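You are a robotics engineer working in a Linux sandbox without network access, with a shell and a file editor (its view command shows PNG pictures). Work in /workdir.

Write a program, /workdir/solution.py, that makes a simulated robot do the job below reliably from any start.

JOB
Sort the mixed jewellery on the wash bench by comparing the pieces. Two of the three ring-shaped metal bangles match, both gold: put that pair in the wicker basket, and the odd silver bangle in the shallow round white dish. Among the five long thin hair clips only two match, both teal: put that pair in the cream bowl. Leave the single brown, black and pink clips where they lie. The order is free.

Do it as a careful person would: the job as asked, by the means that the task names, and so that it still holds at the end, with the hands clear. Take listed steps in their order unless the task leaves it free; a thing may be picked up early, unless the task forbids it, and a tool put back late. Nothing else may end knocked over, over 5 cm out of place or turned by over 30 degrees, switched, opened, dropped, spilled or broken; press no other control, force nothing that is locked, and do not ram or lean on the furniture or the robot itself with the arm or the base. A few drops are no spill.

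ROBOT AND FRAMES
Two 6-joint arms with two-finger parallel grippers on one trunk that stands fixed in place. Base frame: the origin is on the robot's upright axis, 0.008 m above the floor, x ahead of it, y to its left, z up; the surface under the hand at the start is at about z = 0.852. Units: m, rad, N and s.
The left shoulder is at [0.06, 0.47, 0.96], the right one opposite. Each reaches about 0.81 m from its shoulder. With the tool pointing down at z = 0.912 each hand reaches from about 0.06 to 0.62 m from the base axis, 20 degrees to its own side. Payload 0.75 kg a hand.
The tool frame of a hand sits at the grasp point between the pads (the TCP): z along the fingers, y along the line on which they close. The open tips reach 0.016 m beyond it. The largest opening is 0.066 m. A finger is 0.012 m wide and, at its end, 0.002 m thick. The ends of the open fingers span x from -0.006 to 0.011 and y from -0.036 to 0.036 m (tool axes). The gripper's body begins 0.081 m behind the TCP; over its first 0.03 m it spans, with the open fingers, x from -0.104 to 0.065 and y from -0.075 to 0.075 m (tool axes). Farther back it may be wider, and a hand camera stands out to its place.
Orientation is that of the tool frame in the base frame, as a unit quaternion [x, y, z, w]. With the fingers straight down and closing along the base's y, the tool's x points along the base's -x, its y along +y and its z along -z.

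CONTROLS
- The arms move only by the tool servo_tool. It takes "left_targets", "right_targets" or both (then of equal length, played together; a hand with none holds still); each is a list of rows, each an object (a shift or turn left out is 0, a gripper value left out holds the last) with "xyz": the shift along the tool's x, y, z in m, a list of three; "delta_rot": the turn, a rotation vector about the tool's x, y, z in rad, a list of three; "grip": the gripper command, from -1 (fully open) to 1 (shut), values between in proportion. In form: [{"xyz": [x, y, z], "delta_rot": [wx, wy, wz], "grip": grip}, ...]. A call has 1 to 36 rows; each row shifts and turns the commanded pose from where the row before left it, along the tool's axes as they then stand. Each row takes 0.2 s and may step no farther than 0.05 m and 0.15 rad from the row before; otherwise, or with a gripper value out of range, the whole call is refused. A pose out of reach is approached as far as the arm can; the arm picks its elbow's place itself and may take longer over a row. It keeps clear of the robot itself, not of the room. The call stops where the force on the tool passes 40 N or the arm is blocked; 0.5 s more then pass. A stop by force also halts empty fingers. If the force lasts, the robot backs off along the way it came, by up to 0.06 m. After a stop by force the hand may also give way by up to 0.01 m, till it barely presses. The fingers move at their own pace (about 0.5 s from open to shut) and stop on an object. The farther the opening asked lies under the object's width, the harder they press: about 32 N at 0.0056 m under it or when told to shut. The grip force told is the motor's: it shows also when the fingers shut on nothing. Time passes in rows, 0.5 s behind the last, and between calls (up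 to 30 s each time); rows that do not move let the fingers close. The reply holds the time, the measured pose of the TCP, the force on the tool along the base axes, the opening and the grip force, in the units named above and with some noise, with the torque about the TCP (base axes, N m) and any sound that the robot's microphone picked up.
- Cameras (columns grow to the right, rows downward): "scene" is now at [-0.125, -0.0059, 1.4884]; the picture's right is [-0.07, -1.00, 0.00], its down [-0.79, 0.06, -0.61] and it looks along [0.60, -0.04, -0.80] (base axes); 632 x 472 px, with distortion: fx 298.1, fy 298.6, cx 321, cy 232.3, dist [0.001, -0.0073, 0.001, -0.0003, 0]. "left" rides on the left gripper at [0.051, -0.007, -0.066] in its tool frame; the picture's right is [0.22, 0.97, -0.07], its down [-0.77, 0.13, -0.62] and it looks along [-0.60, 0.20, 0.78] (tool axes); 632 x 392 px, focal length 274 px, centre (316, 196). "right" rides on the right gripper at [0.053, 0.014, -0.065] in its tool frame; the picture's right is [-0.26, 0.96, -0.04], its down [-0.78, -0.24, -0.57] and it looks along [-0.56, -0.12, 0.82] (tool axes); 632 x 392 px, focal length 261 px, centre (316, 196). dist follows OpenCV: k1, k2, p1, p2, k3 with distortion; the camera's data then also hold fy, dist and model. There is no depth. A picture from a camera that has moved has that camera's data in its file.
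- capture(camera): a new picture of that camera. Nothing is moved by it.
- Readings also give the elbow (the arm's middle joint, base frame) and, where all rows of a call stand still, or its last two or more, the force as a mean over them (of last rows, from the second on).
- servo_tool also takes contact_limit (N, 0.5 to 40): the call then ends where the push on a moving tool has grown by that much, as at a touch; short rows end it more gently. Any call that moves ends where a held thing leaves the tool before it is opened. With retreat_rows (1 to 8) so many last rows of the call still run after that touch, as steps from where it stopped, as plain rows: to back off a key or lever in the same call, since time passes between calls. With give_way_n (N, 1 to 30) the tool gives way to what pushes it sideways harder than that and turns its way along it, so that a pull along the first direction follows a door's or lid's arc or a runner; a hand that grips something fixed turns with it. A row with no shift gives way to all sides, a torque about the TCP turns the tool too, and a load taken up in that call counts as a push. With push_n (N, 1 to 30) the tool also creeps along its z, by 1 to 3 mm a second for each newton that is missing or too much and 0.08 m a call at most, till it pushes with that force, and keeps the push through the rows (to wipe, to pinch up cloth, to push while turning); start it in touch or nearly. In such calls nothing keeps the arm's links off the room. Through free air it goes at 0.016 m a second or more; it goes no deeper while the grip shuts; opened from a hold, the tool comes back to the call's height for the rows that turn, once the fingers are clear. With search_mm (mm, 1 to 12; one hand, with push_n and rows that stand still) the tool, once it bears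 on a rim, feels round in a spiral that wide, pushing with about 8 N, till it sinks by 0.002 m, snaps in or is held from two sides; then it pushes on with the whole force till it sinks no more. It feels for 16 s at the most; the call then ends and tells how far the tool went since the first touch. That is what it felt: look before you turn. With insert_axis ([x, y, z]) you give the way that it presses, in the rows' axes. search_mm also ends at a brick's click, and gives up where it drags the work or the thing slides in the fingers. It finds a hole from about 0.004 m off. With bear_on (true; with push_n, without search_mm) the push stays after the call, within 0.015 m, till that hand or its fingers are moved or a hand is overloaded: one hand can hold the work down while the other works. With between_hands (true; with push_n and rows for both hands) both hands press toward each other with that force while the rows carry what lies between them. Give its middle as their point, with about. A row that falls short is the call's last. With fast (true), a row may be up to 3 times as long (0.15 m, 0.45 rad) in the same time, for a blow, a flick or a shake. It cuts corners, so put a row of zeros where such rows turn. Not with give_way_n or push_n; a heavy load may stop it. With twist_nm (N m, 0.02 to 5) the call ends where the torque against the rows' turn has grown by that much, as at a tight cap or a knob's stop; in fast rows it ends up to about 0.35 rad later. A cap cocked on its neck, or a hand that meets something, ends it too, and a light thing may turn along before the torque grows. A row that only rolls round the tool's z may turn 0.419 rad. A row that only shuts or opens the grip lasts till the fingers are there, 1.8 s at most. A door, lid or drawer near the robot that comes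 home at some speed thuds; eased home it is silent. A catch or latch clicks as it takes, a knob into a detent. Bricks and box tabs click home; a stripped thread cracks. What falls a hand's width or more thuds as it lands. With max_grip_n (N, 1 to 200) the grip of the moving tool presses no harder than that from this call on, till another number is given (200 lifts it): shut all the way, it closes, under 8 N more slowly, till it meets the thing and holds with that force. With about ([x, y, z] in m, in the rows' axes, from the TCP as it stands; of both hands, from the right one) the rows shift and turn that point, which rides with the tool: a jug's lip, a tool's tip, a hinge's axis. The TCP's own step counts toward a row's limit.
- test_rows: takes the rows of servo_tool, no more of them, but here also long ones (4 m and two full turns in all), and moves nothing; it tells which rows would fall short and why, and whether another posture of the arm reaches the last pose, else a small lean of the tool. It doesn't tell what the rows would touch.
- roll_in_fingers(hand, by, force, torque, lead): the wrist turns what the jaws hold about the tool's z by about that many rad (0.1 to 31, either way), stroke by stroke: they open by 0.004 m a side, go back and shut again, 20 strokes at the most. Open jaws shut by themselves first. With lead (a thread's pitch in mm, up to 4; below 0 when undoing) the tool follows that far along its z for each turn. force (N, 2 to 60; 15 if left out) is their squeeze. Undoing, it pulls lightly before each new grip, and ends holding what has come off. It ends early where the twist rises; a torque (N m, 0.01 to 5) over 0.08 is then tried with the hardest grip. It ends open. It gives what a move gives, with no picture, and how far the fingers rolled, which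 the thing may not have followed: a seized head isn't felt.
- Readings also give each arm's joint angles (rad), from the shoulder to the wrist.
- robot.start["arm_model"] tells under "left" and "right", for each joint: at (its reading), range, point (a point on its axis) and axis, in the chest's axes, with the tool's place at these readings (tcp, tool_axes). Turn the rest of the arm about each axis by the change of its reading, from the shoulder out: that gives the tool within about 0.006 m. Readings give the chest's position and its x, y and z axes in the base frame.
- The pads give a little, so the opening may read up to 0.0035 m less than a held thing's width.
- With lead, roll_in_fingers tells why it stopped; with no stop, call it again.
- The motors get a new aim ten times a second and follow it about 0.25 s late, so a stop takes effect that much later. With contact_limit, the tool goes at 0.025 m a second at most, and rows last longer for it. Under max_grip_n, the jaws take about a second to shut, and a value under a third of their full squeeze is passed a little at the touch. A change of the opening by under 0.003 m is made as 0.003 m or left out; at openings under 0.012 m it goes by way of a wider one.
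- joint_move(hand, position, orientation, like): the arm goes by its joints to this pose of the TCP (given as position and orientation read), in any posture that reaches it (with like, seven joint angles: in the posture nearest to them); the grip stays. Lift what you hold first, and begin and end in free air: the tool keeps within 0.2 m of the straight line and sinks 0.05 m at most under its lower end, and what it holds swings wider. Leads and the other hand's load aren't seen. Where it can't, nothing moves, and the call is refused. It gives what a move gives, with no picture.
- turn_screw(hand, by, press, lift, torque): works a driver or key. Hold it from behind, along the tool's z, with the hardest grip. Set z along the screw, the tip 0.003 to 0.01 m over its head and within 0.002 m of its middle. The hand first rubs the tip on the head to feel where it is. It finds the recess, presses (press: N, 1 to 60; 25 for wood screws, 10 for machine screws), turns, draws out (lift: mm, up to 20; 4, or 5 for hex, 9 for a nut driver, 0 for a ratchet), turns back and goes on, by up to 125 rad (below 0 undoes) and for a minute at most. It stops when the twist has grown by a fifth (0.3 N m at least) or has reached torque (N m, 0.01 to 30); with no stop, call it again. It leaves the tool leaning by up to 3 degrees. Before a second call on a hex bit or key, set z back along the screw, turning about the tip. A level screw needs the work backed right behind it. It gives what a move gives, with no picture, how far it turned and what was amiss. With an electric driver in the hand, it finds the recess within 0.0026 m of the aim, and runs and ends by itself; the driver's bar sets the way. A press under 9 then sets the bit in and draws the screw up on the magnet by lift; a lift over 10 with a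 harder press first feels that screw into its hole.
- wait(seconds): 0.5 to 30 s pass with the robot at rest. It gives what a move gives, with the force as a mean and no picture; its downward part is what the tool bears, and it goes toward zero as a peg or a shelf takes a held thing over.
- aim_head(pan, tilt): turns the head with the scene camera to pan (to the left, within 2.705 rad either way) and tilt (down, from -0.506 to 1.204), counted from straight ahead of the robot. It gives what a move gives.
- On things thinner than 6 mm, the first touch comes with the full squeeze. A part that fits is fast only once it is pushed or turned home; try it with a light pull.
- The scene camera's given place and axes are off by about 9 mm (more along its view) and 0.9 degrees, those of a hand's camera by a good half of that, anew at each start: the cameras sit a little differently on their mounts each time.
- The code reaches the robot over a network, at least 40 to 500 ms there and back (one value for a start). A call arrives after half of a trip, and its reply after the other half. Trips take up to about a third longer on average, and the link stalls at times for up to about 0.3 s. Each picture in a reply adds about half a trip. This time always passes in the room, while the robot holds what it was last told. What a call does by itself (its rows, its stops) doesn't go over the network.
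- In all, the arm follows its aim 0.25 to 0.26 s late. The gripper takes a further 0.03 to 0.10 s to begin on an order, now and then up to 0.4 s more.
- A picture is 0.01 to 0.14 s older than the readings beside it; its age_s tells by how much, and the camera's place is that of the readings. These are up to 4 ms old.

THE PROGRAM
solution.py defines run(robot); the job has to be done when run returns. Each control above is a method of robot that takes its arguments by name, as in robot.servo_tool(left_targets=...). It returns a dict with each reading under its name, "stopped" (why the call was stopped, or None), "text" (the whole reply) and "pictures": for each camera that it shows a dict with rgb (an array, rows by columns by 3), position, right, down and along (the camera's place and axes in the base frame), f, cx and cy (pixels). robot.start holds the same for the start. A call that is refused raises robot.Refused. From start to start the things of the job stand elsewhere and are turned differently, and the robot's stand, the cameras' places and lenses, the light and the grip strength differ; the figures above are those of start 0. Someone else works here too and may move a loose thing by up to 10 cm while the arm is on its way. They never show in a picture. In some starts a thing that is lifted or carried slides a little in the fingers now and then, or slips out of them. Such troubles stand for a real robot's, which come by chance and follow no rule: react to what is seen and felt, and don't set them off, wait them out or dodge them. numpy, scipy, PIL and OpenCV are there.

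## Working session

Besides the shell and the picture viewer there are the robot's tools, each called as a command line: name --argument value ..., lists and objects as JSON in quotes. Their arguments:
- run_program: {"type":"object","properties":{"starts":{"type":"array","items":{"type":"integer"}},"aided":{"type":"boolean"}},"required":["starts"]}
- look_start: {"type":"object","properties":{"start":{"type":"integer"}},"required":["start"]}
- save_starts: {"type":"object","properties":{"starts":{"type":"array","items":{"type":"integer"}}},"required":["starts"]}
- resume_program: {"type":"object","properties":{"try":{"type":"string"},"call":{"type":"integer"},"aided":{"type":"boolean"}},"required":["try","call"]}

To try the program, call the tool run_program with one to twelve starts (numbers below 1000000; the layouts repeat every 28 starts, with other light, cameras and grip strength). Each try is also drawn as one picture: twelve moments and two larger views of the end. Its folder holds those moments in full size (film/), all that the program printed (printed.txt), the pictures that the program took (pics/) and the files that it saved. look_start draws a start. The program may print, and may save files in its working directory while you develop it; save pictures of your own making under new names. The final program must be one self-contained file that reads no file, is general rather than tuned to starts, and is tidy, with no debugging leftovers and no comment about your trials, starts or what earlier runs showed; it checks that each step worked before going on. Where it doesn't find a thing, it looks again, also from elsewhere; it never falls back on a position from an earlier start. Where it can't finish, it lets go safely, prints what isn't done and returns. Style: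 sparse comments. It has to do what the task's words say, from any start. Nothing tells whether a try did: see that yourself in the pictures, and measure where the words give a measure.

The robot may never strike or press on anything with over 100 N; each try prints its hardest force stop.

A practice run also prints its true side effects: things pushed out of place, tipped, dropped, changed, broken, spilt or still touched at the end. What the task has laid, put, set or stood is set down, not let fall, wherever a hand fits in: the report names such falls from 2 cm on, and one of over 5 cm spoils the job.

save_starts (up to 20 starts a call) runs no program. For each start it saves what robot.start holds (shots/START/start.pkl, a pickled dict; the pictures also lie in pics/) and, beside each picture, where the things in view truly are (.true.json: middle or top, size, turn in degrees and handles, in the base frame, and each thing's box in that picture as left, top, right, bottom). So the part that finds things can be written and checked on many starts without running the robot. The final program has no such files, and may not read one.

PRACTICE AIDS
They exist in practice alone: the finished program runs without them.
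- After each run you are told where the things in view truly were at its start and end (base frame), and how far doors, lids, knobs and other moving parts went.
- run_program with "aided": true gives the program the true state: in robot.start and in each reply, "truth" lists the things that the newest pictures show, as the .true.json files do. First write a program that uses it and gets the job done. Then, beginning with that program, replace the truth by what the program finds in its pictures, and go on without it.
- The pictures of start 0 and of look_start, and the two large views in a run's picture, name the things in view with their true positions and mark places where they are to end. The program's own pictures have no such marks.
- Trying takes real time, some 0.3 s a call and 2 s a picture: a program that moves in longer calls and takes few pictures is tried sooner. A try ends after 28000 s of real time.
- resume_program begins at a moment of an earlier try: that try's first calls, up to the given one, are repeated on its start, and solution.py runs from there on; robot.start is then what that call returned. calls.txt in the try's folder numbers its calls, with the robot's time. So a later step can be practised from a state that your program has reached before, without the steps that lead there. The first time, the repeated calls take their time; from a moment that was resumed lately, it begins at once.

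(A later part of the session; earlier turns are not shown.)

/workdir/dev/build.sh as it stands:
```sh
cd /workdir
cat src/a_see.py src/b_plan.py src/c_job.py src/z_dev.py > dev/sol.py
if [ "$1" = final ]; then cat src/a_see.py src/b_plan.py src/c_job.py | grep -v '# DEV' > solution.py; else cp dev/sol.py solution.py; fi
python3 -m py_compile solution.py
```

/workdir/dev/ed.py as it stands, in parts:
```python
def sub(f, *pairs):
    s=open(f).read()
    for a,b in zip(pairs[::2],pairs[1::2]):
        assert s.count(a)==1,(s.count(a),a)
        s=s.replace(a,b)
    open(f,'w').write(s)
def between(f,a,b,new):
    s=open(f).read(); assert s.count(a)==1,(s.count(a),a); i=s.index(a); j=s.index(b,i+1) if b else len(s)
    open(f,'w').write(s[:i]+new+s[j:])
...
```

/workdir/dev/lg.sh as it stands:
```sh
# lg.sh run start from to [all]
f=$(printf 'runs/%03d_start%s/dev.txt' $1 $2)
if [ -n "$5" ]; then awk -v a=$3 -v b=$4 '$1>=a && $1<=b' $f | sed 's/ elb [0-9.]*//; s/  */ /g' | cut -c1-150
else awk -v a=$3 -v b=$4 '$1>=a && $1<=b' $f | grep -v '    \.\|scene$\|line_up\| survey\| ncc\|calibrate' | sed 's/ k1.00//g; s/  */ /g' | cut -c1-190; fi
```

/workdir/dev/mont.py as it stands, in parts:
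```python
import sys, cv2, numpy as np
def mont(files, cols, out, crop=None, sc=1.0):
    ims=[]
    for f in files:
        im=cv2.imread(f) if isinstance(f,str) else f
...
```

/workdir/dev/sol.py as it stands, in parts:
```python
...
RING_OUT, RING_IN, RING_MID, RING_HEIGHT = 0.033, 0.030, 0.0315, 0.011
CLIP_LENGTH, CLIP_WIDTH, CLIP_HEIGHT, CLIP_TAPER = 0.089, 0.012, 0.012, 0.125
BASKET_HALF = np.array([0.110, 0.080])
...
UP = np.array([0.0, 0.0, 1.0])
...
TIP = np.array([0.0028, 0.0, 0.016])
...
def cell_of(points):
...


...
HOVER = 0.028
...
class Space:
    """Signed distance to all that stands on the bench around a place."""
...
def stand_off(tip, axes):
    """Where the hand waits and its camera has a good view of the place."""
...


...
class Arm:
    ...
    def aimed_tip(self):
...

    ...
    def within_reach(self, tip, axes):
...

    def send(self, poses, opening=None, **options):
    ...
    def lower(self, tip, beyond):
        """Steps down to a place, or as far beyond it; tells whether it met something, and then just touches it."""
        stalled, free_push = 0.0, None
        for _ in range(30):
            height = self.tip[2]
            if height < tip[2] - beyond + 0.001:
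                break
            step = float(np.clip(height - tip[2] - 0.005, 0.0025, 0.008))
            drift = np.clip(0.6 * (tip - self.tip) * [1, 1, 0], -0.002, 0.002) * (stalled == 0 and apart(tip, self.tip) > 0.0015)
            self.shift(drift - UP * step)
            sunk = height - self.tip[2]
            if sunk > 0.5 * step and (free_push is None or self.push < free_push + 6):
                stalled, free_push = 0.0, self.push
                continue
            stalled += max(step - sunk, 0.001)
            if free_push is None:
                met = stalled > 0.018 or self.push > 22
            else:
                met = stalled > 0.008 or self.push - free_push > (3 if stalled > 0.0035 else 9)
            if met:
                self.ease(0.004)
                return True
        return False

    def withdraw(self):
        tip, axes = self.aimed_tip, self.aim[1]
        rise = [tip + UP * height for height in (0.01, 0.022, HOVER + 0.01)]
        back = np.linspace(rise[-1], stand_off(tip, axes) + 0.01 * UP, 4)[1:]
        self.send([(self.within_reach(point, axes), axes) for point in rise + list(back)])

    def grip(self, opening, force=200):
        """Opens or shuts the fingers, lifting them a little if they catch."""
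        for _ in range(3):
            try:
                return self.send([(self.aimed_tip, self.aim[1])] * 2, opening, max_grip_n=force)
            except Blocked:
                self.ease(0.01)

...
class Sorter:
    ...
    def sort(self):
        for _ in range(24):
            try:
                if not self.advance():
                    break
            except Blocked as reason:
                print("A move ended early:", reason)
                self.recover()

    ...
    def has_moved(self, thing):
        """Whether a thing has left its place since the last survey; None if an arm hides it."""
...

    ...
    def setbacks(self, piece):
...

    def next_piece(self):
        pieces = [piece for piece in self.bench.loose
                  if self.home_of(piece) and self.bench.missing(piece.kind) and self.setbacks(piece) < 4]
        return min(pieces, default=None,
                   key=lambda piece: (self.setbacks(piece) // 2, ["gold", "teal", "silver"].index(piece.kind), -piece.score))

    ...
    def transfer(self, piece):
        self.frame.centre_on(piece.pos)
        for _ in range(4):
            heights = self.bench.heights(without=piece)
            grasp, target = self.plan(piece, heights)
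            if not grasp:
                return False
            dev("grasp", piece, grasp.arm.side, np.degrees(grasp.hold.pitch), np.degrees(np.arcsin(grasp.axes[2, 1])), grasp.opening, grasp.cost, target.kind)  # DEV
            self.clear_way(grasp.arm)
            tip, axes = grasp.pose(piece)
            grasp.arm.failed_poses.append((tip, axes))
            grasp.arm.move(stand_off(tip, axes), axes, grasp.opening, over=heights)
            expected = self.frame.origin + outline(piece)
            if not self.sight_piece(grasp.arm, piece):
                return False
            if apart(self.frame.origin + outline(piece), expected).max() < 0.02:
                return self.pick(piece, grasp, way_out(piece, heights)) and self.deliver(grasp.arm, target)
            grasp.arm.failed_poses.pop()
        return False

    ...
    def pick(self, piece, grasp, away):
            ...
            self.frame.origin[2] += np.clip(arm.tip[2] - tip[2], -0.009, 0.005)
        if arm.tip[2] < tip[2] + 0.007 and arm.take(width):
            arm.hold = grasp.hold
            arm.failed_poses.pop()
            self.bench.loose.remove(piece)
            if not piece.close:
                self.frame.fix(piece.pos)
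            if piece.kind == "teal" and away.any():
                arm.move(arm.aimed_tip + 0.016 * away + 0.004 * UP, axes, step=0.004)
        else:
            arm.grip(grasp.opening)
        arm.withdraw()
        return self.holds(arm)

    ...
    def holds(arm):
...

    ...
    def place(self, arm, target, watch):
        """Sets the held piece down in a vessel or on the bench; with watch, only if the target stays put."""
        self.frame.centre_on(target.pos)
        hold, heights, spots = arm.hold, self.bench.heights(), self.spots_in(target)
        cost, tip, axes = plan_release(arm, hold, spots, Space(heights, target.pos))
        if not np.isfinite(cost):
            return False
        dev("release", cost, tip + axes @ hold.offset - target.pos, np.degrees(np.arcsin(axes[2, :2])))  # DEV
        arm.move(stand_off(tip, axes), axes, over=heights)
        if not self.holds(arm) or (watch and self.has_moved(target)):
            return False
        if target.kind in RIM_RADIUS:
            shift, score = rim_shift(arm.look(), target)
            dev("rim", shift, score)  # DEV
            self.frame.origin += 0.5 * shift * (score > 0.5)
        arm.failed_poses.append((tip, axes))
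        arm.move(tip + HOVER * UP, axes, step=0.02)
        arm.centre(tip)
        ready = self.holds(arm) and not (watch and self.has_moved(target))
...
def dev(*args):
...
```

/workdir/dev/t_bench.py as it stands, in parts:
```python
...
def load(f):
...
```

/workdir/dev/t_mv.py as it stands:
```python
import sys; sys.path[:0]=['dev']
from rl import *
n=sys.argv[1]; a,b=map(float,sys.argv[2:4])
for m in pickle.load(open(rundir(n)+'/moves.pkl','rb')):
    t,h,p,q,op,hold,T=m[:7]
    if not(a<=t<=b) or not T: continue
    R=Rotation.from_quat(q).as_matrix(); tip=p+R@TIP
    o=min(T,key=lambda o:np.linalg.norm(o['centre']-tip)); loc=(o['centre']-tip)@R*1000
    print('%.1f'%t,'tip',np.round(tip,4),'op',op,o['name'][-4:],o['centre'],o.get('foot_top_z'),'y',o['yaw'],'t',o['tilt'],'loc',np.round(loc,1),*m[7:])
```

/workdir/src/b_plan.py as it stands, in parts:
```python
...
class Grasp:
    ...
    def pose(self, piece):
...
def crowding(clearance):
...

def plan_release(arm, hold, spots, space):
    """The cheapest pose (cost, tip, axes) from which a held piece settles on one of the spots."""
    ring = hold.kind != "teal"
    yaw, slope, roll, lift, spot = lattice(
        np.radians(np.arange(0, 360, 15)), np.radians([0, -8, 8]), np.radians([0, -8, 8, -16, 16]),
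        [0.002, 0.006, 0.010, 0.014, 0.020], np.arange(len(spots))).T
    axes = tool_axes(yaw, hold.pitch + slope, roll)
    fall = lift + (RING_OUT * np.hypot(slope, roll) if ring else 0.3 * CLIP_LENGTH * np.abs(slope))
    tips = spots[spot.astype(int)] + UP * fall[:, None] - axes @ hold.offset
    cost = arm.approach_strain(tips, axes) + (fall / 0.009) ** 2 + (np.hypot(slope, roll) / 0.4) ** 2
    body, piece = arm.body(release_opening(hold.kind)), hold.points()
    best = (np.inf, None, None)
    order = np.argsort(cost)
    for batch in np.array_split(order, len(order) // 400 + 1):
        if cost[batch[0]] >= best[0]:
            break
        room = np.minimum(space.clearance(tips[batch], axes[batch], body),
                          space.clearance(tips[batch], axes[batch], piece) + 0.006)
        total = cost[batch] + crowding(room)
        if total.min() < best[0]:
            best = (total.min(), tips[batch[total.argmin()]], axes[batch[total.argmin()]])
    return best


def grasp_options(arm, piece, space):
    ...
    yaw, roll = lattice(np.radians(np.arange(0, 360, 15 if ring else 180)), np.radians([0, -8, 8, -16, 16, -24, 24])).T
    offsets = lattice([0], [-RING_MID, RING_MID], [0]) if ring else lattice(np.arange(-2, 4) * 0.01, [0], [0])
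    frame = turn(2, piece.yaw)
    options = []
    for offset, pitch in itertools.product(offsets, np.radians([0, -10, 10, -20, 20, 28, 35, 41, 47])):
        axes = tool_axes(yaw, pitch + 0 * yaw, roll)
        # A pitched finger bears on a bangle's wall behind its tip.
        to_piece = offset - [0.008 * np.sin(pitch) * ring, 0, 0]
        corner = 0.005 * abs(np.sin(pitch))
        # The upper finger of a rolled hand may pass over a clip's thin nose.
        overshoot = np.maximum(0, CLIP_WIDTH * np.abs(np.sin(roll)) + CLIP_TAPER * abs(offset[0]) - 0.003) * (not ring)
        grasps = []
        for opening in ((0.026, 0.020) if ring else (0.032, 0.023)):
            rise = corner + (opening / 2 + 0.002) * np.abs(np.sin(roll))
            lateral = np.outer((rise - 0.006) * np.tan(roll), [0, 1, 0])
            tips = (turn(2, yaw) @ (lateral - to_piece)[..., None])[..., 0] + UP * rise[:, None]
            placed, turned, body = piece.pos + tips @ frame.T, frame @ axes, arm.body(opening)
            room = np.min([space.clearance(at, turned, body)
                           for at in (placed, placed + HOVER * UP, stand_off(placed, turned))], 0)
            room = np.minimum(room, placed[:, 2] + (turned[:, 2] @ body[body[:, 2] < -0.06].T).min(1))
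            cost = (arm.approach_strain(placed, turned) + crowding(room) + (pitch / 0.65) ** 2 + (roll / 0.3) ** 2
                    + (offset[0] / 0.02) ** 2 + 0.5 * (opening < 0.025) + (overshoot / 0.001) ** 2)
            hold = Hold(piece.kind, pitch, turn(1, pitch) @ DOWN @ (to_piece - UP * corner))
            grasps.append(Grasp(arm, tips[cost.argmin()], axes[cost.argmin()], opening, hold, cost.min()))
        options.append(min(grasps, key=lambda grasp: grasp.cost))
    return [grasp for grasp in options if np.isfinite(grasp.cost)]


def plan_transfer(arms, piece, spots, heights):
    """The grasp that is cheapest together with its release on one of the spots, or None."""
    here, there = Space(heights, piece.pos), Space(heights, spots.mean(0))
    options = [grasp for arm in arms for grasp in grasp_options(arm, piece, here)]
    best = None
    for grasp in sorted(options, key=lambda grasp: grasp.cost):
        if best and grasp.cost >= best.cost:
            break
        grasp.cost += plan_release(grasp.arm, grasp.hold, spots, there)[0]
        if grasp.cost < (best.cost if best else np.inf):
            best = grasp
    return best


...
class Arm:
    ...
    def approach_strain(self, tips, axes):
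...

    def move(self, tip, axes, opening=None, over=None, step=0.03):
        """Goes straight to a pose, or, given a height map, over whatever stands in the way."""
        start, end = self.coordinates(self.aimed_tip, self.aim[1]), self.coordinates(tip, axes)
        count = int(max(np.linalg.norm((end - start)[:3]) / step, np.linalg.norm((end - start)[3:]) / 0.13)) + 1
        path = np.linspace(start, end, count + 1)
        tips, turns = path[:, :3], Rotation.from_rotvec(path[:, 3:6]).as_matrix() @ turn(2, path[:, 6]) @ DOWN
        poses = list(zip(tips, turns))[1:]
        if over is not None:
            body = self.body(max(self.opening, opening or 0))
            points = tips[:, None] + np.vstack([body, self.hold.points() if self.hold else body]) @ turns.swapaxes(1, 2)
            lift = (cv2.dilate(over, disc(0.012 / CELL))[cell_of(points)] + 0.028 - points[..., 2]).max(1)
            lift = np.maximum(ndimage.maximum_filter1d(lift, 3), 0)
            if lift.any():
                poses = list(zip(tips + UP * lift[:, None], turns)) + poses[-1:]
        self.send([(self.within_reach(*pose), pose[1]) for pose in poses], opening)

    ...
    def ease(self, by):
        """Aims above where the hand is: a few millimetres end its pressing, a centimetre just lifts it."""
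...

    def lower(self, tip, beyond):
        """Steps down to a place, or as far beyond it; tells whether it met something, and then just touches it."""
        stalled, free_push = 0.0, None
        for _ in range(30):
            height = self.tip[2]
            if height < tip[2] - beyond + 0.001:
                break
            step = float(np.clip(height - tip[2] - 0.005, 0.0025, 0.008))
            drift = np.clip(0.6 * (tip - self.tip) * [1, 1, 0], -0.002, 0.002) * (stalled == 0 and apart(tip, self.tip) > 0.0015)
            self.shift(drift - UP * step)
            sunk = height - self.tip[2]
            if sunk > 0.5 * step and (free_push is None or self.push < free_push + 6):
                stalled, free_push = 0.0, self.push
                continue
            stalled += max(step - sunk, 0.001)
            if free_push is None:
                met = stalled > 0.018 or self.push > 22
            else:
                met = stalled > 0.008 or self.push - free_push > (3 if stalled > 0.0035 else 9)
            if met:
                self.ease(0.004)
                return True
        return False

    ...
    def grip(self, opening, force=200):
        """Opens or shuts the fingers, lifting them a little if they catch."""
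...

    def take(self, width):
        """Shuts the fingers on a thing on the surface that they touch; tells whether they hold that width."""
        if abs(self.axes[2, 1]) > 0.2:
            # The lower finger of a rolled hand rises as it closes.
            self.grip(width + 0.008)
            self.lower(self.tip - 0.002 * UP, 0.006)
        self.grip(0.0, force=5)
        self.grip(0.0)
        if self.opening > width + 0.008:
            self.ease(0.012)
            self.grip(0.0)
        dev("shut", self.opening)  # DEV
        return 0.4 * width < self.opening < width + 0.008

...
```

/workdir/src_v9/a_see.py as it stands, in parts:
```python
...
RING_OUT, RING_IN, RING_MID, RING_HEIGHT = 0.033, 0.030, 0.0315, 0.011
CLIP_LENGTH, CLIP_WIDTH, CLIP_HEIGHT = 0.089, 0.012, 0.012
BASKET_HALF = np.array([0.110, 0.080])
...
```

```bash
cd /workdir && cat dev/ed.py && cp -r src src_v11 && python3 - <<'E'
import sys; sys.path[:0]=['dev']
from ed import *
sub(A,"CLIP_LENGTH, CLIP_WIDTH, CLIP_HEIGHT, CLIP_TAPER = 0.089, 0.012, 0.012, 0.125","CLIP_LENGTH, CLIP_WIDTH, CLIP_HEIGHT = 0.089, 0.012, 0.012")
sub(B,'''        # The upper finger of a rolled hand may pass over a clip's thin nose.
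        overshoot = np.maximum(0, CLIP_WIDTH * np.abs(np.sin(roll)) + CLIP_TAPER * abs(offset[0]) - 0.003) * (not ring)
''','')
sub(B,'''            cost = (arm.approach_strain(placed, turned) + crowding(room) + (pitch / 0.65) ** 2 + (roll / 0.3) ** 2
                    + (offset[0] / 0.02) ** 2 + 0.5 * (opening < 0.025) + (overshoot / 0.001) ** 2)
''','''            cost = (arm.approach_strain(placed, turned) + crowding(room) + leaning
                    + (offset[0] / 0.02) ** 2 + 0.5 * (opening < 0.025))
''')
sub(B,'''        corner = 0.005 * abs(np.sin(pitch))
''','''        corner = 0.005 * abs(np.sin(pitch))
        # A clip is held by its thin lower plate, of which leaning fingers get less.
        leaning = ((pitch / 0.65) ** 2 + (roll / 0.3) ** 2) * (1 if ring else 4)
''')
sub(B,'''def plan_release(arm, hold, spots, space):
    """The cheapest pose (cost, tip, axes) from which a held piece settles on one of the spots."""''','''def plan_release(arm, hold, start_axes, spots, space):
    """The cheapest pose (cost, tip, axes) from which a held piece settles on one of the spots."""''')
sub(B,'''    body, piece = arm.body(release_opening''','''    cost += (0.05 if ring else 0.4) * (3 - (axes * start_axes).sum((1, 2)))
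    body, piece = arm.body(release_opening''')
sub(B,"plan_release(grasp.arm, grasp.hold, spots, there)","plan_release(grasp.arm, grasp.hold, grasp.pose(piece)[1], spots, there)")
sub(B,"def move(self, tip, axes, opening=None, over=None, step=0.03):","def move(self, tip, axes, opening=None, over=None, margin=0.028, step=0.03):")
sub(B,"[cell_of(points)] + 0.028 - points","[cell_of(points)] + margin - points")
sub(B,'''    def lower(self, tip, beyond):
''','''    def lower(self, tip, beyond, relief=0.004):
''')
sub(B,'''                self.ease(0.004)
''','''                self.ease(relief)
''')
between(B,'''    def take(self, width):''','''        dev("shut"''','''    def take(self, width):
        """Shuts the fingers with their tips on the surface, for a deep hold; tells whether they hold that width."""
        self.grip(width + 0.006, force=5)
        self.lower(self.tip - 0.002 * UP, 0.008, relief=-0.002)
        for relief in (0.004, 0.012, None):
            self.grip(0.0)
            if relief and self.opening > width + 0.0045:
                self.ease(relief)
            else:
                break
''')
E
grep -n "def between" -A8 dev/ed.py; sed -n '/def take/,/def look/p' src/b_plan.py
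```

```text
def sub(f, *pairs):
    s=open(f).read()
    for a,b in zip(pairs[::2],pairs[1::2]):
        assert s.count(a)==1,(s.count(a),a)
        s=s.replace(a,b)
    open(f,'w').write(s)
def between(f,a,b,new):
    s=open(f).read(); assert s.count(a)==1,(s.count(a),a); i=s.index(a); j=s.index(b,i+1) if b else len(s)
    open(f,'w').write(s[:i]+new+s[j:])
A,B,C='src/a_see.py','src/b_plan.py','src/c_job.py'
7:def between(f,a,b,new):
8-    s=open(f).read(); assert s.count(a)==1,(s.count(a),a); i=s.index(a); j=s.index(b,i+1) if b else len(s)
9-    open(f,'w').write(s[:i]+new+s[j:])
10-A,B,C='src/a_see.py','src/b_plan.py','src/c_job.py'
    def take(self, width):
        """Shuts the fingers with their tips on the surface, for a deep hold; tells whether they hold that width."""
        self.grip(width + 0.006, force=5)
        self.lower(self.tip - 0.002 * UP, 0.008, relief=-0.002)
        for relief in (0.004, 0.012, None):
            self.grip(0.0)
            if relief and self.opening > width + 0.0045:
                self.ease(relief)
            else:
                break
        dev("shut", self.opening)  # DEV
        return 0.4 * width < self.opening < width + 0.008

    def look(self):
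```

```bash
cd /workdir && python3 - <<'E'
import sys; sys.path[:0]=['dev']
from ed import *
between(B,'''        for relief in (0.004, 0.012, None):''','''        dev("shut"''','''        self.grip(0.0)
        for relief in (0.004, 0.012):
            if self.opening > width + 0.0045:
                self.ease(relief)
                self.grip(0.0)
''')
between(B,'''    def withdraw(self):''','''    def grip(''','''    def withdraw(self, all_the_way=True):
        tip, axes = self.tip, self.aim[1]
        path = [tip + UP * height for height in (0.012, 0.024, HOVER + 0.01)]
        if all_the_way:
            path.extend(np.linspace(path[-1], stand_off(tip, axes) + 0.01 * UP, 4)[1:])
        self.send([(self.within_reach(point, axes), axes) for point in path])

''')
sub(B,"        tip, axes = self.tip, self.aim[1]\n","        tip, axes = np.r_[self.aimed_tip[:2], self.tip[2]], self.aim[1]\n")
sub(C,'''                arm.move(arm.aimed_tip + 0.016 * away + 0.004 * UP, axes, step=0.004)
        else:
            arm.grip(grasp.opening)
        arm.withdraw()
''','''                arm.ease(0.005)
                arm.move(arm.aimed_tip + 0.016 * away + 0.004 * UP, axes, step=0.004)
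        else:
            arm.ease(0.006)
            arm.grip(grasp.opening)
        arm.withdraw(all_the_way=not arm.hold)
''')
sub(C,"plan_release(arm, hold, spots, Space(heights, target.pos))\n        if not np.isfinite(cost):","plan_release(arm, hold, arm.axes, spots, Space(heights, target.pos))\n        if not np.isfinite(cost) or (watch and self.has_moved(target)):")
sub(C,'''        arm.move(stand_off(tip, axes), axes, over=heights)
        if not self.holds(arm) or (watch and self.has_moved(target)):
''','''        if hold.kind == "teal":
            # A clip sits at the very fingertips, so it is carried low.
            arm.move(tip + HOVER * UP, axes, over=heights, margin=0.022, step=0.022)
        else:
            arm.move(stand_off(tip, axes), axes, over=heights)
        if not self.holds(arm) or (watch and self.has_moved(target)):
''')
sub(C,"self.setbacks(piece) < 4]","self.setbacks(piece) < 6]","for _ in range(24):","for _ in range(30):")
sub(C,'''        for _ in range(4):
            heights = self.bench.heights(without=piece)''','''        for _ in range(5):
            heights = self.bench.heights(without=piece)''')
E
sh dev/build.sh; cat runs/01[01]*/dev.txt | grep ' ncc' | awk '{print $3,$4,$5}' | sort -k2 -n | head -24 | tr '\n' ';'
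```

```text
basket 0.7113 0.6891;dish 0.7824 0.6628;gold 0.8684 1;bowl 0.8703 0.5697;bowl 0.886 0.3486;bowl 0.8874 0.4584;bowl 0.8898 0.7558;bowl 0.9092 0.3693;basket 0.9258 0.384;bowl 0.9339 0.5952;basket 0.9365 0.6207;bowl 0.9395 0.4396;teal 0.9414 1;bowl 0.9459 0.3029;teal 0.9474 0.8568;basket 0.9542 0.6377;bowl 0.9556 0.772;teal 0.9557 1;silver 0.9593 0.4621;teal 0.9595 0.8526;bowl 0.9604 0.7369;basket 0.961 0.6239;basket 0.962 0.7923;basket 0.9622 0.6917;
```

run_program --starts '[17,11,13]' --aided true

```text
start 17: the program ran to its end; ended at 402 s after 358 calls; force stops 0; side effects: none; picture: runs/017_start17/film.png
truly, at the start (base frame, m): bangle middle [0.491, 0.28, 0.867], turned -89.0 degrees; guest basket top [0.395, 0.122, 0.867], turned 175.0 degrees; bangle middle [0.353, 0.285, 0.867], turned -68.0 degrees; hair clip middle [0.535, -0.23, 0.863], turned 19.0 degrees; salts bowl top [0.433, -0.144, 0.866], turned 80.0 degrees; hair clip middle [0.357, -0.359, 0.863], turned 113.0 degrees; bangle middle [0.553, -0.115, 0.867], turned -26.0 degrees; spare soap dish top [0.603, 0.049, 0.866], turned -74.0 degrees; hair clip middle [0.481, -0.328, 0.863], turned -154.0 degrees; hair clip middle [0.459, 0.412, 0.863], turned 30.0 degrees; hair clip middle [0.313, -0.14, 0.863], turned 86.0 degrees; hair clip jaw middle [0.313, -0.143, 0.87], turned to -0.0 degrees (shut 0.0, open 19.0); salts bowl middle [0.433, -0.144, 0.885], turned 80.0 degrees; hair clip jaw middle [0.358, -0.362, 0.87], turned to -0.0 degrees (shut 0.0, open 19.0); hair clip jaw middle [0.532, -0.231, 0.87], turned to -0.0 degrees (shut 0.0, open 19.0); hair clip jaw middle [0.483, -0.327, 0.87], turned to -0.0 degrees (shut 0.0, open 19.0)
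truly, at the end (base frame, m): bangle middle [0.437, 0.131, 0.873], turned -51.0 degrees; guest basket top [0.399, 0.127, 0.867], turned 176.0 degrees; bangle middle [0.354, 0.112, 0.873], turned -91.0 degrees; hair clip middle [0.432, -0.153, 0.89], turned 13.0 degrees; salts bowl top [0.428, -0.143, 0.866], turned 86.0 degrees; bangle middle [0.6, 0.051, 0.872], turned 29.0 degrees; spare soap dish top [0.603, 0.049, 0.866], turned -74.0 degrees; hair clip middle [0.481, -0.328, 0.863], turned -154.0 degrees; hair clip middle [0.313, -0.14, 0.863], turned 86.0 degrees; hair clip jaw middle [0.456, 0.411, 0.87], turned to -0.0 degrees (shut 0.0, open 19.0); hair clip jaw middle [0.483, -0.327, 0.87], turned to -0.0 degrees (shut 0.0, open 19.0); hand lotion pump middle [0.633, -0.476, 1.028], slid to -0.0 (shut 0.0, open 0.013); hair clip jaw middle [0.313, -0.143, 0.87], turned to -0.0 degrees (shut 0.0, open 19.0); wooden spatula middle [0.576, 0.403, 0.863], turned -87.0 degrees; hair clip jaw middle [0.429, -0.156, 0.895], turned to -0.0 degrees (shut 0.0, open 19.0); pot lid middle [0.58, -0.317, 0.9], turned -91.0 degrees
truly, parts that move: hair clip jaw turns from 0 (shut) to 19 (open) degrees: -0 at the start, -0 to -0 on the way, -0 at the end; hair clip jaw turns from 0 (shut) to 19 (open) degrees: -0 at the start, -0 to -0 on the way, -0 at the end; hair clip jaw turns from 0 (shut) to 19 (open) degrees: -0 at the start, -0 to -0 on the way, -0 at the end; hair clip jaw turns from 0 (shut) to 19 (open) degrees: -0 at the start, -0 to -0 on the way, -0 at the end; hair clip jaw turns from 0 (shut) to 19 (open) degrees: -0 at the start, -0 to -0 on the way, -0 at the end; hand lotion pump slides from 0 (shut) to 13 (open) mm: -0 at the start, -0 to -0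 on the way, -0 at the end; soap blanks drawer slides from 0 (shut) to 328 (open) mm: 0 at the start, 0 to 0 on the way, 0 at the end; hair clip jaw turns from 0 (shut) to 19 (open) degrees: -0 at the start, -0 to -0 on the way, -0 at the end
A move ended early: stopped in row 7 (right hand): the held thing left the tool; the commanded pose is now the measured one
The teal clip slipped out of the fingers.
A move ended early: stopped in row 1 (right hand): the held thing left the tool; the commanded pose is now the measured one
The teal clip slipped out of the fingers.
A move ended early: stopped in row 3 (right hand): the held thing left the tool; the commanded pose is now the measured one
The teal clip slipped out of the fingers.
All five pieces are sorted.

start 11: the program ran to its end; ended at 295 s after 297 calls; force stops 0; side effects: none; picture: runs/017_start11/film.png
truly, at the start (base frame, m): bangle middle [0.431, 0.194, 0.867], turned -109.0 degrees; guest basket top [0.374, 0.06, 0.867], turned 6.0 degrees; bangle middle [0.297, 0.27, 0.867], turned -134.0 degrees; hair clip middle [0.511, -0.198, 0.863], turned 28.0 degrees; salts bowl top [0.377, -0.131, 0.866], turned -158.0 degrees; hair clip middle [0.368, -0.302, 0.863], turned -135.0 degrees; bangle middle [0.506, -0.118, 0.867], turned -85.0 degrees; spare soap dish top [0.557, 0.079, 0.866], turned -94.0 degrees; hair clip middle [0.356, -0.438, 0.863], turned 165.0 degrees; hair clip middle [0.417, 0.412, 0.863], turned 81.0 degrees; hair clip middle [0.268, -0.148, 0.863], turned 111.0 degrees; hair clip jaw middle [0.269, -0.151, 0.871], turned to -0.0 degrees (shut 0.0, open 19.0); salts bowl middle [0.377, -0.131, 0.889], turned -158.0 degrees; guest basket middle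 [0.374, 0.06, 0.886], turned 6.0 degrees; hair clip jaw middle [0.37, -0.3, 0.871], turned to -0.0 degrees (shut 0.0, open 19.0); hair clip jaw middle [0.509, -0.2, 0.871], turned to -0.0 degrees (shut 0.0, open 19.0)
truly, at the end (base frame, m): bangle middle [0.409, 0.068, 0.873], turned -51.0 degrees; guest basket top [0.374, 0.06, 0.867], turned 6.0 degrees; bangle middle [0.335, 0.05, 0.873], turned -165.0 degrees; hair clip middle [0.37, -0.134, 0.883], turned 25.0 degrees; salts bowl top [0.376, -0.132, 0.866], turned -159.0 degrees; hair clip middle [0.377, -0.122, 0.891], turned 147.0 degrees; bangle middle [0.556, 0.08, 0.872], turned -40.0 degrees; spare soap dish top [0.558, 0.08, 0.866], turned -94.0 degrees; hair clip middle [0.356, -0.438, 0.863], turned 165.0 degrees; hair clip middle [0.417, 0.412, 0.863], turned 81.0 degrees; hair clip middle [0.268, -0.148, 0.863], turned 111.0 degrees; hair clip jaw middle [0.359, -0.438, 0.871], turned to -0.0 degrees (shut 0.0, open 19.0); hair clip jaw middle [0.417, 0.409, 0.871], turned to -0.0 degrees (shut 0.0, open 19.0); wooden spatula middle [0.491, 0.404, 0.863], turned -82.0 degrees; cleaning sponge middle [0.506, 0.606, 0.879]; hair clip jaw middle [0.269, -0.151, 0.871], turned to -0.0 degrees (shut 0.0, open 19.0)
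truly, parts that move: hair clip jaw turns from 0 (shut) to 19 (open) degrees: -0 at the start, -0 to -0 on the way, -0 at the end; hair clip jaw turns from 0 (shut) to 19 (open) degrees: -0 at the start, -0 to -0 on the way, -0 at the end; hair clip jaw turns from 0 (shut) to 19 (open) degrees: -0 at the start, -0 to -0 on the way, -0 at the end; hair clip jaw turns from 0 (shut) to 19 (open) degrees: -0 at the start, -0 to -0 on the way, -0 at the end; hair clip jaw turns from 0 (shut) to 19 (open) degrees: -0 at the start, -0 to -0 on the way, -0 at the end; soap blanks drawer slides from 0 (shut) to 328 (open) mm: 0 at the start, 0 to 0 on the way, 0 at the end; hair clip jaw turns from 0 (shut) to 19 (open) degrees: -0 at the start, -0 to -0 on the way, -0 at the end; hair clip jaw turns from 0 (shut) to 19 (open) degrees: -0 at the start, -0 to -0 on the way, -0 at the end
A move ended early: stopped in row 1 (right hand): the held thing left the tool; the commanded pose is now the measured one
The teal clip slipped out of the fingers.
All five pieces are sorted.

start 13: the program ran to its end; ended at 262 s after 261 calls; force stops 0; side effects: none; picture: runs/017_start13/film.png
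truly, at the start (base frame, m): bangle middle [0.491, 0.242, 0.875], turned 97.0 degrees; guest basket top [0.413, 0.075, 0.875], turned 169.0 degrees; bangle middle [0.355, 0.266, 0.875], turned 42.0 degrees; hair clip middle [0.372, -0.251, 0.87], turned 52.0 degrees; salts bowl top [0.413, -0.118, 0.873], turned -123.0 degrees; hair clip middle [0.443, -0.251, 0.87], turned 132.0 degrees; bangle middle [0.527, -0.102, 0.875], turned 12.0 degrees; spare soap dish top [0.62, 0.014, 0.873], turned -79.0 degrees; hair clip middle [0.299, -0.295, 0.87], turned 145.0 degrees; hair clip middle [0.478, 0.342, 0.87], turned -131.0 degrees; hair clip middle [0.301, -0.121, 0.87], turned -134.0 degrees; hair clip jaw middle [0.303, -0.118, 0.878], turned to -0.0 degrees (shut 0.0, open 19.0); guest basket middle [0.413, 0.075, 0.895], turned 169.0 degrees; salts bowl middle [0.413, -0.118, 0.895], turned -123.0 degrees; hair clip jaw middle [0.37, -0.253, 0.878], turned to -0.0 degrees (shut 0.0, open 19.0); hair clip jaw middle [0.301, -0.297, 0.878], turned to -0.0 degrees (shut 0.0, open 19.0)
truly, at the end (base frame, m): bangle middle [0.452, 0.072, 0.881], turned 111.0 degrees; guest basket top [0.414, 0.075, 0.875], turned 169.0 degrees; bangle middle [0.362, 0.066, 0.881], turned 16.0 degrees; hair clip middle [0.411, -0.117, 0.895], turned 44.0 degrees; salts bowl top [0.411, -0.116, 0.873], turned -124.0 degrees; hair clip middle [0.421, -0.107, 0.904], turned 138.0 degrees; bangle middle [0.613, 0.015, 0.88], turned -43.0 degrees; spare soap dish top [0.613, 0.015, 0.873], turned -79.0 degrees; hair clip middle [0.299, -0.295, 0.87], turned 145.0 degrees; hair clip middle [0.478, 0.342, 0.87], turned -131.0 degrees; hair clip middle [0.301, -0.121, 0.87], turned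 -134.0 degrees; hair clip jaw middle [0.301, -0.297, 0.878], turned to -0.0 degrees (shut 0.0, open 19.0); hand lotion pump middle [0.568, -0.499, 1.035], slid to -0.0 (shut 0.0, open 0.013); hair clip jaw middle [0.48, 0.345, 0.878], turned to -0.0 degrees (shut 0.0, open 19.0); pot lid middle [0.532, -0.335, 0.91], turned -97.0 degrees; hand lotion bottle middle [0.569, -0.491, 0.939], turned -7.0 degrees
truly, parts that move: hair clip jaw turns from 0 (shut) to 19 (open) degrees: -0 at the start, -0 to -0 on the way, -0 at the end; hair clip jaw turns from 0 (shut) to 19 (open) degrees: -0 at the start, -0 to -0 on the way, -0 at the end; hair clip jaw turns from 0 (shut) to 19 (open) degrees: -0 at the start, -0 to -0 on the way, -0 at the end; hair clip jaw turns from 0 (shut) to 19 (open) degrees: -0 at the start, -0 to -0 on the way, -0 at the end; hair clip jaw turns from 0 (shut) to 19 (open) degrees: -0 at the start, -0 to -0 on the way, -0 at the end; hand lotion pump slides from 0 (shut) to 13 (open) mm: -0 at the start, -0 to -0 on the way, -0 at the end; soap blanks drawer slides from 0 (shut) to 328 (open) mm: 0 at the start, 0 to 0 on the way, 0 at the end; hair clip jaw turns from 0 (shut) to 19 (open) degrees: -0 at the start, -0 to -0 on the way, -0 at the end
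All five pieces are sorted.
```

```bash
cd /workdir && python3 dev/brief.py 17
```

```text
== runs/017_start11
7 gold 0.312,0.288 l p0 r0 c0.11 .83 .81 .80 T-1,-2,6 shut5 rel0.1 set-1,0,-1 .78
55 gold 0.451,0.211 l p10 r0 c0.49 .79 .66 .67 .68 T0,-1,-2 shut5 rel0.3 set0,-2,-1 .68
110 teal 0.534,-0.196 r p0 r-8 c1.47 .85 .64 .73 T-1,2,2 shut12 rel0.4 rim0,-2,-6(0.55) set0,1,11 cov1.2
153 teal 0.390,-0.299 r p-10 r0 c3.83 .80 NONE
165 teal 0.323,-0.221 r p0 r0 c4.32 .80 .67 .72 T-2,-1,2 shut12 rel3.0 STOP@195.9 LOST
199 teal 0.323,-0.250 r p0 r0 c4.19 .79 .70 .75 T-1,0,0 shut12 rel3.9 rim-2,-4,-7(0.56) set2,1,2 cov2.7
250 silver 0.532,-0.113 l p47 r-16 c9.53 .73 .67 T2,-2,6 shut4 rel4.2 rim2,-13,0(0.36) set0,-4,9 .62
== runs/017_start13
7 gold 0.385,0.270 l p0 r0 c0.12 .88
12 gold 0.385,0.270 l p0 r0 c0.07 .90 .80 .82 T-1,0,1 shut6 rel0.1 set0,0,1 .78
58 gold 0.524,0.247 l p10 r0 c0.22 .84 .68 .71 .69 T-2,-1,6 shut4 rel0.1 set1,0,-2 .72
109 teal 0.403,-0.253 r p0 r0 c0.60 .81 .77 T-1,0,-1 shut12 rel0.6 rim2,-6,-4(0.67) set0,0,1 cov1.3
153 teal 0.478,-0.254 r p0 r0 c4.14 .80 .70 T-1,0,0 shut12 rel2.7 rim4,-4,-8(0.32) set3,-1,7 cov2.7 I1
207 silver 0.560,-0.098, r p47 r-8 c15.4 .77 .77 T-2,2,2 shut6 rel9.6 rim0,6,-4(0.81) set2,2,4 .65
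== runs/017_start17
7 gold 0.346,0.294 l p0 r0 c0.09 .82 .80 T0,3,3 shut6 rel0.1 set0,0,-4 .75
58 gold 0.483,0.291 l p0 r0 c0.36 .83 .79 T1,5,0 shut5 rel0.3 set1,0,-4 .68
110 teal 0.358,-0.348 r p0 r0 c2.57 .67 .70 .62 T-1,1,2 shut10 rel2.4 STOP@145.8 LOST
150 teal 0.374,-0.299 r p0 r0 c2.55 .67 .66 .63 T0,-1,1 shut10 rel2.4 rim2,2,3(0.52) set-1,-1,-1 cov0.9
198 teal 0.529,-0.216 r p0 r-8 c6.11 .62 .69 .64 T-1,-2,0 shut10 rel3.2 STOP@233.4 LOST
237 teal 0.529,-0.230 r p20 r-8 c7.85 .64 .65 .61 T1,0,0 shut10 STOP@273.2 LOST
277 silver 0.552,-0.101 r p47 r-8 c7.68 .72 .58 T3,0,4 shut5 rel5.7 rim8,-11,8(0.52) set-1,0,-2 .59
328 teal 0.529,-0.242 r p20 r-8 c9.15 .44 .64 .59 T0,0,12
351 teal 0.529,-0.242 r p0 r-16 c9.91 .52 .55 .51 T-1,0,-4 shut10 rel3.2 rim3,0,-3(0.62) set2,0,11 cov2.1
```

```bash
cd /workdir && python3 dev/t_mv.py 17:17 130 146 | cut -c1-130; sh dev/lg.sh 17 17 136 146 a| grep -v scene; python3 dev/t_mv.py 17:17 224 234| cut -c1-130; python3 dev/t_mv.py 17:17 268 274| cut -c1-130;  python3 dev/t_mv.py 17:11 187 196| cut -c1-130
```

```text
130.0 tip [ 0.3558 -0.3558  0.8618] op 0.0297 clip [0.357, -0.359, 0.863] [0.861, 0.864] y 113.0 t 0 loc [-3.4  0.  -1.2]
131.1 tip [ 0.3531 -0.3558  0.8627] op 0.0322 clip [0.357, -0.359, 0.863] [0.861, 0.864] y 113.0 t 0 loc [-4.4  2.6 -0.4]
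133.5 tip [ 0.3531 -0.3557  0.8627] op 0.0171 clip [0.357, -0.359, 0.863] [0.861, 0.864] y 113.0 t 0 loc [-4.5  2.5 -0.4]
134.5 tip [ 0.3541 -0.3551  0.8625] op 0.0171 clip [0.357, -0.359, 0.863] [0.861, 0.864] y 113.0 t 0 loc [-4.6  1.4 -0.6]
135.4 tip [ 0.3556 -0.3548  0.8624] op 0.0171 clip [0.357, -0.359, 0.863] [0.861, 0.864] y 113.0 t 0 loc [-4.4 -0.1 -0.7]
136.3 tip [ 0.3573 -0.354   0.8623] op 0.0171 clip [0.357, -0.359, 0.863] [0.861, 0.864] y 113.0 t 0 loc [-4.5 -2.  -0.9]
137.3 tip [ 0.3581 -0.3539  0.8624] op 0.0175 clip [0.358, -0.359, 0.863] [0.861, 0.864] y 113.0 t 0 loc [-4.7 -1.8 -0.8]
138.2 tip [ 0.3585 -0.3538  0.8623] op 0.0178 clip [0.358, -0.359, 0.863] [0.861, 0.864] y 113.0 t 0 loc [-4.6 -2.2 -0.9]
139.1 tip [ 0.3591 -0.3538  0.8621] op 0.0185 clip [0.358, -0.359, 0.863] [0.861, 0.864] y 113.0 t 0 loc [-4.5 -2.8 -1.1]
140.0 tip [ 0.3589 -0.3536  0.8624] op 0.0182 clip [0.358, -0.359, 0.863] [0.861, 0.864] y 113.0 t 0 loc [-4.7 -2.7 -0.8]
141.3 tip [ 0.3591 -0.3526  0.8626] op 0.0105 clip [0.361, -0.357, 0.863] [0.861, 0.864] y 113.0 t 1 loc [-4.8  0.3 -0.5]
142.7 tip [ 0.3548 -0.354   0.892 ] op 0.0105 clip [0.358, -0.359, 0.892] [0.891, 0.894] y 112.0 t 1 loc [-5.8  1.3 -0.1]
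145.8 tip [ 0.3871 -0.2572  0.9155] op 0.0 clip [0.373, -0.312, 0.863] [0.861, 0.864] y 117.0 t 0 loc [-40.2 -41.8  50.9]
 136.3 . r 1 [ 0.3573 -0.354 0.8623] lag [1.4 1.6 3.9] F [4.0, 2.6, 5.2] 0.0171 
 137.3 . r 1 [ 0.3581 -0.3539 0.8624] lag [2.1 1.7 6.5] F [1.6, 0.6, 8.9] 0.0175 
 138.2 . r 1 [ 0.3585 -0.3538 0.8623] lag [2.5 1.8 8.9] F [2.9, 1.0, 16.8] 0.0178 
 139.1 . r 1 [ 0.3591 -0.3538 0.8621] lag [ 3. 1.8 11.2] F [3.4, 0.4, 25.0] 0.0185 
 140.0 . r 1 [ 0.3589 -0.3536 0.8624] lag [-0.2 0.1 2.3] F [2.1, -1.4, 8.1] 0.0182 
 141.3 . r 2 [ 0.3591 -0.3526 0.8626] lag [0. 1.1 2.5] F [5.1, 0.2, 6.7] 0.0105 
 141.3 shut 0.0105
 142.7 . r 3 [ 0.3548 -0.354 0.892 ] lag [-4. -0.2 -8.6] F [-0.7, 0.4, -9.4] 0.0105 
 142.7 ncc bowl 0.9981 1
 142.7 release 2.405 [0. 0. 0.036] [0. 0.]
 145.8 . r 13 [ 0.3871 -0.2572 0.9155] lag [ -38.8 -118.3 -9.7] F [0.7, 0.3, 0.3] 0 stopped in row 7 (right hand): the held thing left the tool; the c
224.3 tip [ 0.5112 -0.2358  0.8657] op 0.0189 clip [0.535, -0.23, 0.863] [0.861, 0.864] y 19.0 t 0 loc [-24.3  -2.    3.5]
225.4 tip [ 0.5123 -0.2346  0.8653] op 0.0189 clip [0.535, -0.23, 0.863] [0.861, 0.864] y 19.0 t 0 loc [-22.9  -2.8   3.3]
226.3 tip [ 0.5122 -0.234   0.8634] op 0.0189 clip [0.535, -0.23, 0.863] [0.861, 0.864] y 19.0 t 0 loc [-22.8  -3.6   1.4]
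227.2 tip [ 0.5127 -0.234   0.862 ] op 0.0185 clip [0.535, -0.23, 0.863] [0.861, 0.864] y 19.0 t 0 loc [-22.4  -3.7   0.1]
228.2 tip [ 0.5128 -0.234   0.862 ] op 0.0185 clip [0.535, -0.23, 0.863] [0.861, 0.864] y 19.0 t 0 loc [-22.3  -3.7   0.2]
229.1 tip [ 0.5127 -0.2339  0.862 ] op 0.0185 clip [0.535, -0.23, 0.863] [0.861, 0.864] y 19.0 t 0 loc [-22.4  -3.8   0.2]
230.5 tip [ 0.5127 -0.2334  0.8623] op 0.0105 clip [0.535, -0.228, 0.864] [0.861, 0.867] y 20.0 t 14 loc [-22.9  -2.5  -0.7]
231.8 tip [ 0.5094 -0.2361  0.8819] op 0.0105 clip [0.531, -0.232, 0.882] [0.875, 0.888] y 19.0 t 14 loc [-21.8  -3.3   0.3]
233.4 tip [ 0.5095 -0.2363  0.8832] op 0.0 clip [0.536, -0.243, 0.863] [0.861, 0.864] y 20.0 t 0 loc [-22.8 -12.   22.1]
268.8 tip [ 0.5046 -0.2519  0.8637] op 0.0164 clip [0.536, -0.241, 0.863] [0.861, 0.864] y 18.0 t 0 loc [-30.4   3.7  12.9]
269.7 tip [ 0.5045 -0.252   0.864 ] op 0.0168 clip [0.536, -0.241, 0.863] [0.861, 0.864] y 18.0 t 0 loc [-30.5   3.8  13.1]
271.1 tip [ 0.5056 -0.2506  0.8646] op 0.0105 clip [0.538, -0.24, 0.864] [0.862, 0.867] y 15.0 t 9 loc [-31.2   3.2  13.4]
273.2 tip [ 0.5007 -0.2542  0.8903] op 0.0 clip [0.534, -0.255, 0.863] [0.861, 0.864] y 22.0 t 0 loc [-20.1  -4.5  37.8]
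187.0 tip [ 0.2963 -0.24    0.861 ] op 0.0191 clip [0.308, -0.226, 0.863] [0.861, 0.865] y -146.0 t 0 loc [-17.6   5.   -1.4]
187.8 tip [ 0.2964 -0.24    0.8606] op 0.0191 clip [0.308, -0.226, 0.863] [0.861, 0.865] y -146.0 t 0 loc [-17.5   5.   -1.8]
188.6 tip [ 0.2966 -0.24    0.8605] op 0.0191 clip [0.308, -0.226, 0.863] [0.861, 0.865] y -146.0 t 0 loc [-17.4   5.1  -1.9]
189.4 tip [ 0.2965 -0.2401  0.8605] op 0.0191 clip [0.308, -0.226, 0.863] [0.861, 0.865] y -146.0 t 0 loc [-17.5   5.2  -1.9]
190.6 tip [ 0.2971 -0.2396  0.8604] op 0.0122 clip [0.31, -0.227, 0.864] [0.861, 0.866] y -148.0 t 5 loc [-17.9   3.1  -2.9]
191.4 tip [ 0.2949 -0.2417  0.8609] op 0.0122 clip [0.308, -0.229, 0.864] [0.861, 0.866] y -149.0 t 4 loc [-18.    3.1  -2.6]
193.1 tip [ 0.3006 -0.2551  0.8637] op 0.0122 clip [0.313, -0.242, 0.866] [0.862, 0.87] y -148.0 t 4 loc [-17.6   3.8  -2.5]
194.2 tip [ 0.3006 -0.2564  0.8928] op 0.0122 clip [0.312, -0.243, 0.895] [0.891, 0.899] y -148.0 t 5 loc [-16.9   4.6  -2.6]
195.9 tip [ 0.3009 -0.2568  0.9024] op 0.0 clip [0.313, -0.249, 0.863] [0.861, 0.865] y -155.0 t 0 loc [-15.2  -0.5  39.1]
```

```bash
cd /workdir && cat > dev/t_h.py <<'E'
import sys; sys.path[:0]=['dev']
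from rl import *
for d in sorted(sum([glob.glob('runs/%03d_*'%int(r)) for r in sys.argv[1:]],[])):
    try: M=pickle.load(open(d+'/moves.pkl','rb'))
    except Exception: continue
    out=d[5:]
    for i in range(1,len(M)):
        if M[i][5] and not M[i-1][5] and M[i][1]==M[i-1][1] and M[i][6]:
            tips=[np.array(m[2])+Rotation.from_quat(m[3]).as_matrix()@TIP for m in M[max(0,i-7):i]]
            o=min(M[i-1][6],key=lambda o:np.linalg.norm(o['centre']-tips[-1]))
            if o['name']!='hair clip': continue
            R=Rotation.from_quat(M[i-1][3]).as_matrix()
            j=i
            while j<len(M) and M[j][5] and M[j][4]>0.002: j+=1
            out+=' | h%.1f p%d r%d w-op %.1f %s'%((tips[-1][2]-min(t[2] for t in tips))*1000,np.degrees(np.arcsin(R[2,0])),np.degrees(np.arcsin(R[2,1])),o['size'][0]*133.3-M[i-1][4]*1000,'LOST' if j<len(M) and M[j][5] else 'ok')
    print(out)
E
python3 dev/t_h.py 8 9 10 11 17
```

```text
008_start1 | h0.0 p0 r0 w-op 0.6 ok | h0.0 p19 r0 w-op 0.6 ok
008_start2 | h0.0 p-1 r0 w-op 0.5 ok | h0.0 p19 r8 w-op 0.5 ok
008_start3 | h0.0 p9 r0 w-op 0.3 ok | h0.0 p9 r0 w-op 0.3 ok | h0.0 p-10 r17 w-op 0.3 ok
008_start6 | h0.0 p-10 r0 w-op 0.3 ok | h0.0 p-9 r8 w-op 0.5 ok
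009_start1 | h0.0 p19 r0 w-op 0.6 ok
009_start15 | h0.2 p-9 r0 w-op 0.7 ok | h0.0 p20 r16 w-op 0.7 ok
009_start17 | h0.2 p0 r-1 w-op 0.4 ok
009_start19 | h0.0 p-10 r0 w-op 0.4 ok | h0.0 p-10 r-7 w-op 0.6 ok
010_start1 | h0.2 p0 r0 w-op 0.6 ok | h1.1 p19 r0 w-op 0.6 ok
010_start17 | h0.6 p0 r0 w-op 0.4 LOST | h0.6 p0 r0 w-op 0.4 ok | h1.3 p-18 r-23 w-op 0.8 LOST
010_start4 | h0.0 p19 r0 w-op 0.7 ok | h0.1 p-9 r0 w-op 0.7 ok
010_start5 | h0.7 p-9 r0 w-op 0.5 ok | h0.3 p-20 r0 w-op 0.5 ok
010_start7 | h0.1 p9 r0 w-op 0.4 ok | h1.5 p10 r0 w-op 0.4 ok
010_start8 | h1.6 p10 r-7 w-op 1.0 LOST | h0.7 p-19 r8 w-op 0.5 ok | h0.4 p-9 r0 w-op 0.5 ok
011_start10 | h0.6 p-10 r0 w-op 0.4 ok | h2.0 p1 r8 w-op 0.8 ok
011_start11 | h4.4 p0 r-6 w-op 1.0 LOST | h3.0 p-1 r-16 w-op 0.7 LOST | h0.1 p0 r0 w-op 0.5 ok | h5.7 p-1 r-15 w-op 0.7 LOST | h2.6 p0 r-8 w-op 0.7 LOST | h0.0 p-20 r-15 w-op 0.5 ok
011_start12 | h0.2 p0 r0 w-op 0.5 ok | h0.6 p-11 r0 w-op 0.5 ok
011_start17 | h0.7 p1 r0 w-op 0.4 LOST | h0.5 p-10 r-15 w-op 0.4 LOST | h4.2 p8 r-17 w-op 0.8 LOST | h2.1 p9 r-17 w-op 0.8 LOST | h2.1 p9 r-17 w-op 0.8 LOST
011_start4 | h0.0 p-27 r0 w-op 0.7 ok | h0.4 p20 r0 w-op 0.7 ok
011_start9 | h1.2 p0 r0 w-op 0.3 ok | h0.0 p-10 r0 w-op 0.3 ok
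017_start11 | h0.1 p0 r-6 w-op 0.5 ok | h0.0 p-1 r0 w-op 0.5 LOST | h0.0 p-1 r0 w-op 0.5 ok
017_start13 | h0.2 p-2 r0 w-op 0.5 ok | h0.2 p-1 r-2 w-op 0.5 ok
017_start17 | h0.5 p1 r2 w-op 0.4 LOST | h0.2 p0 r2 w-op 0.4 ok | h0.3 p-1 r-7 w-op 0.4 LOST | h0.9 p-22 r-7 w-op 0.4 LOST | h1.2 p-1 r-16 w-op 0.8 ok
```

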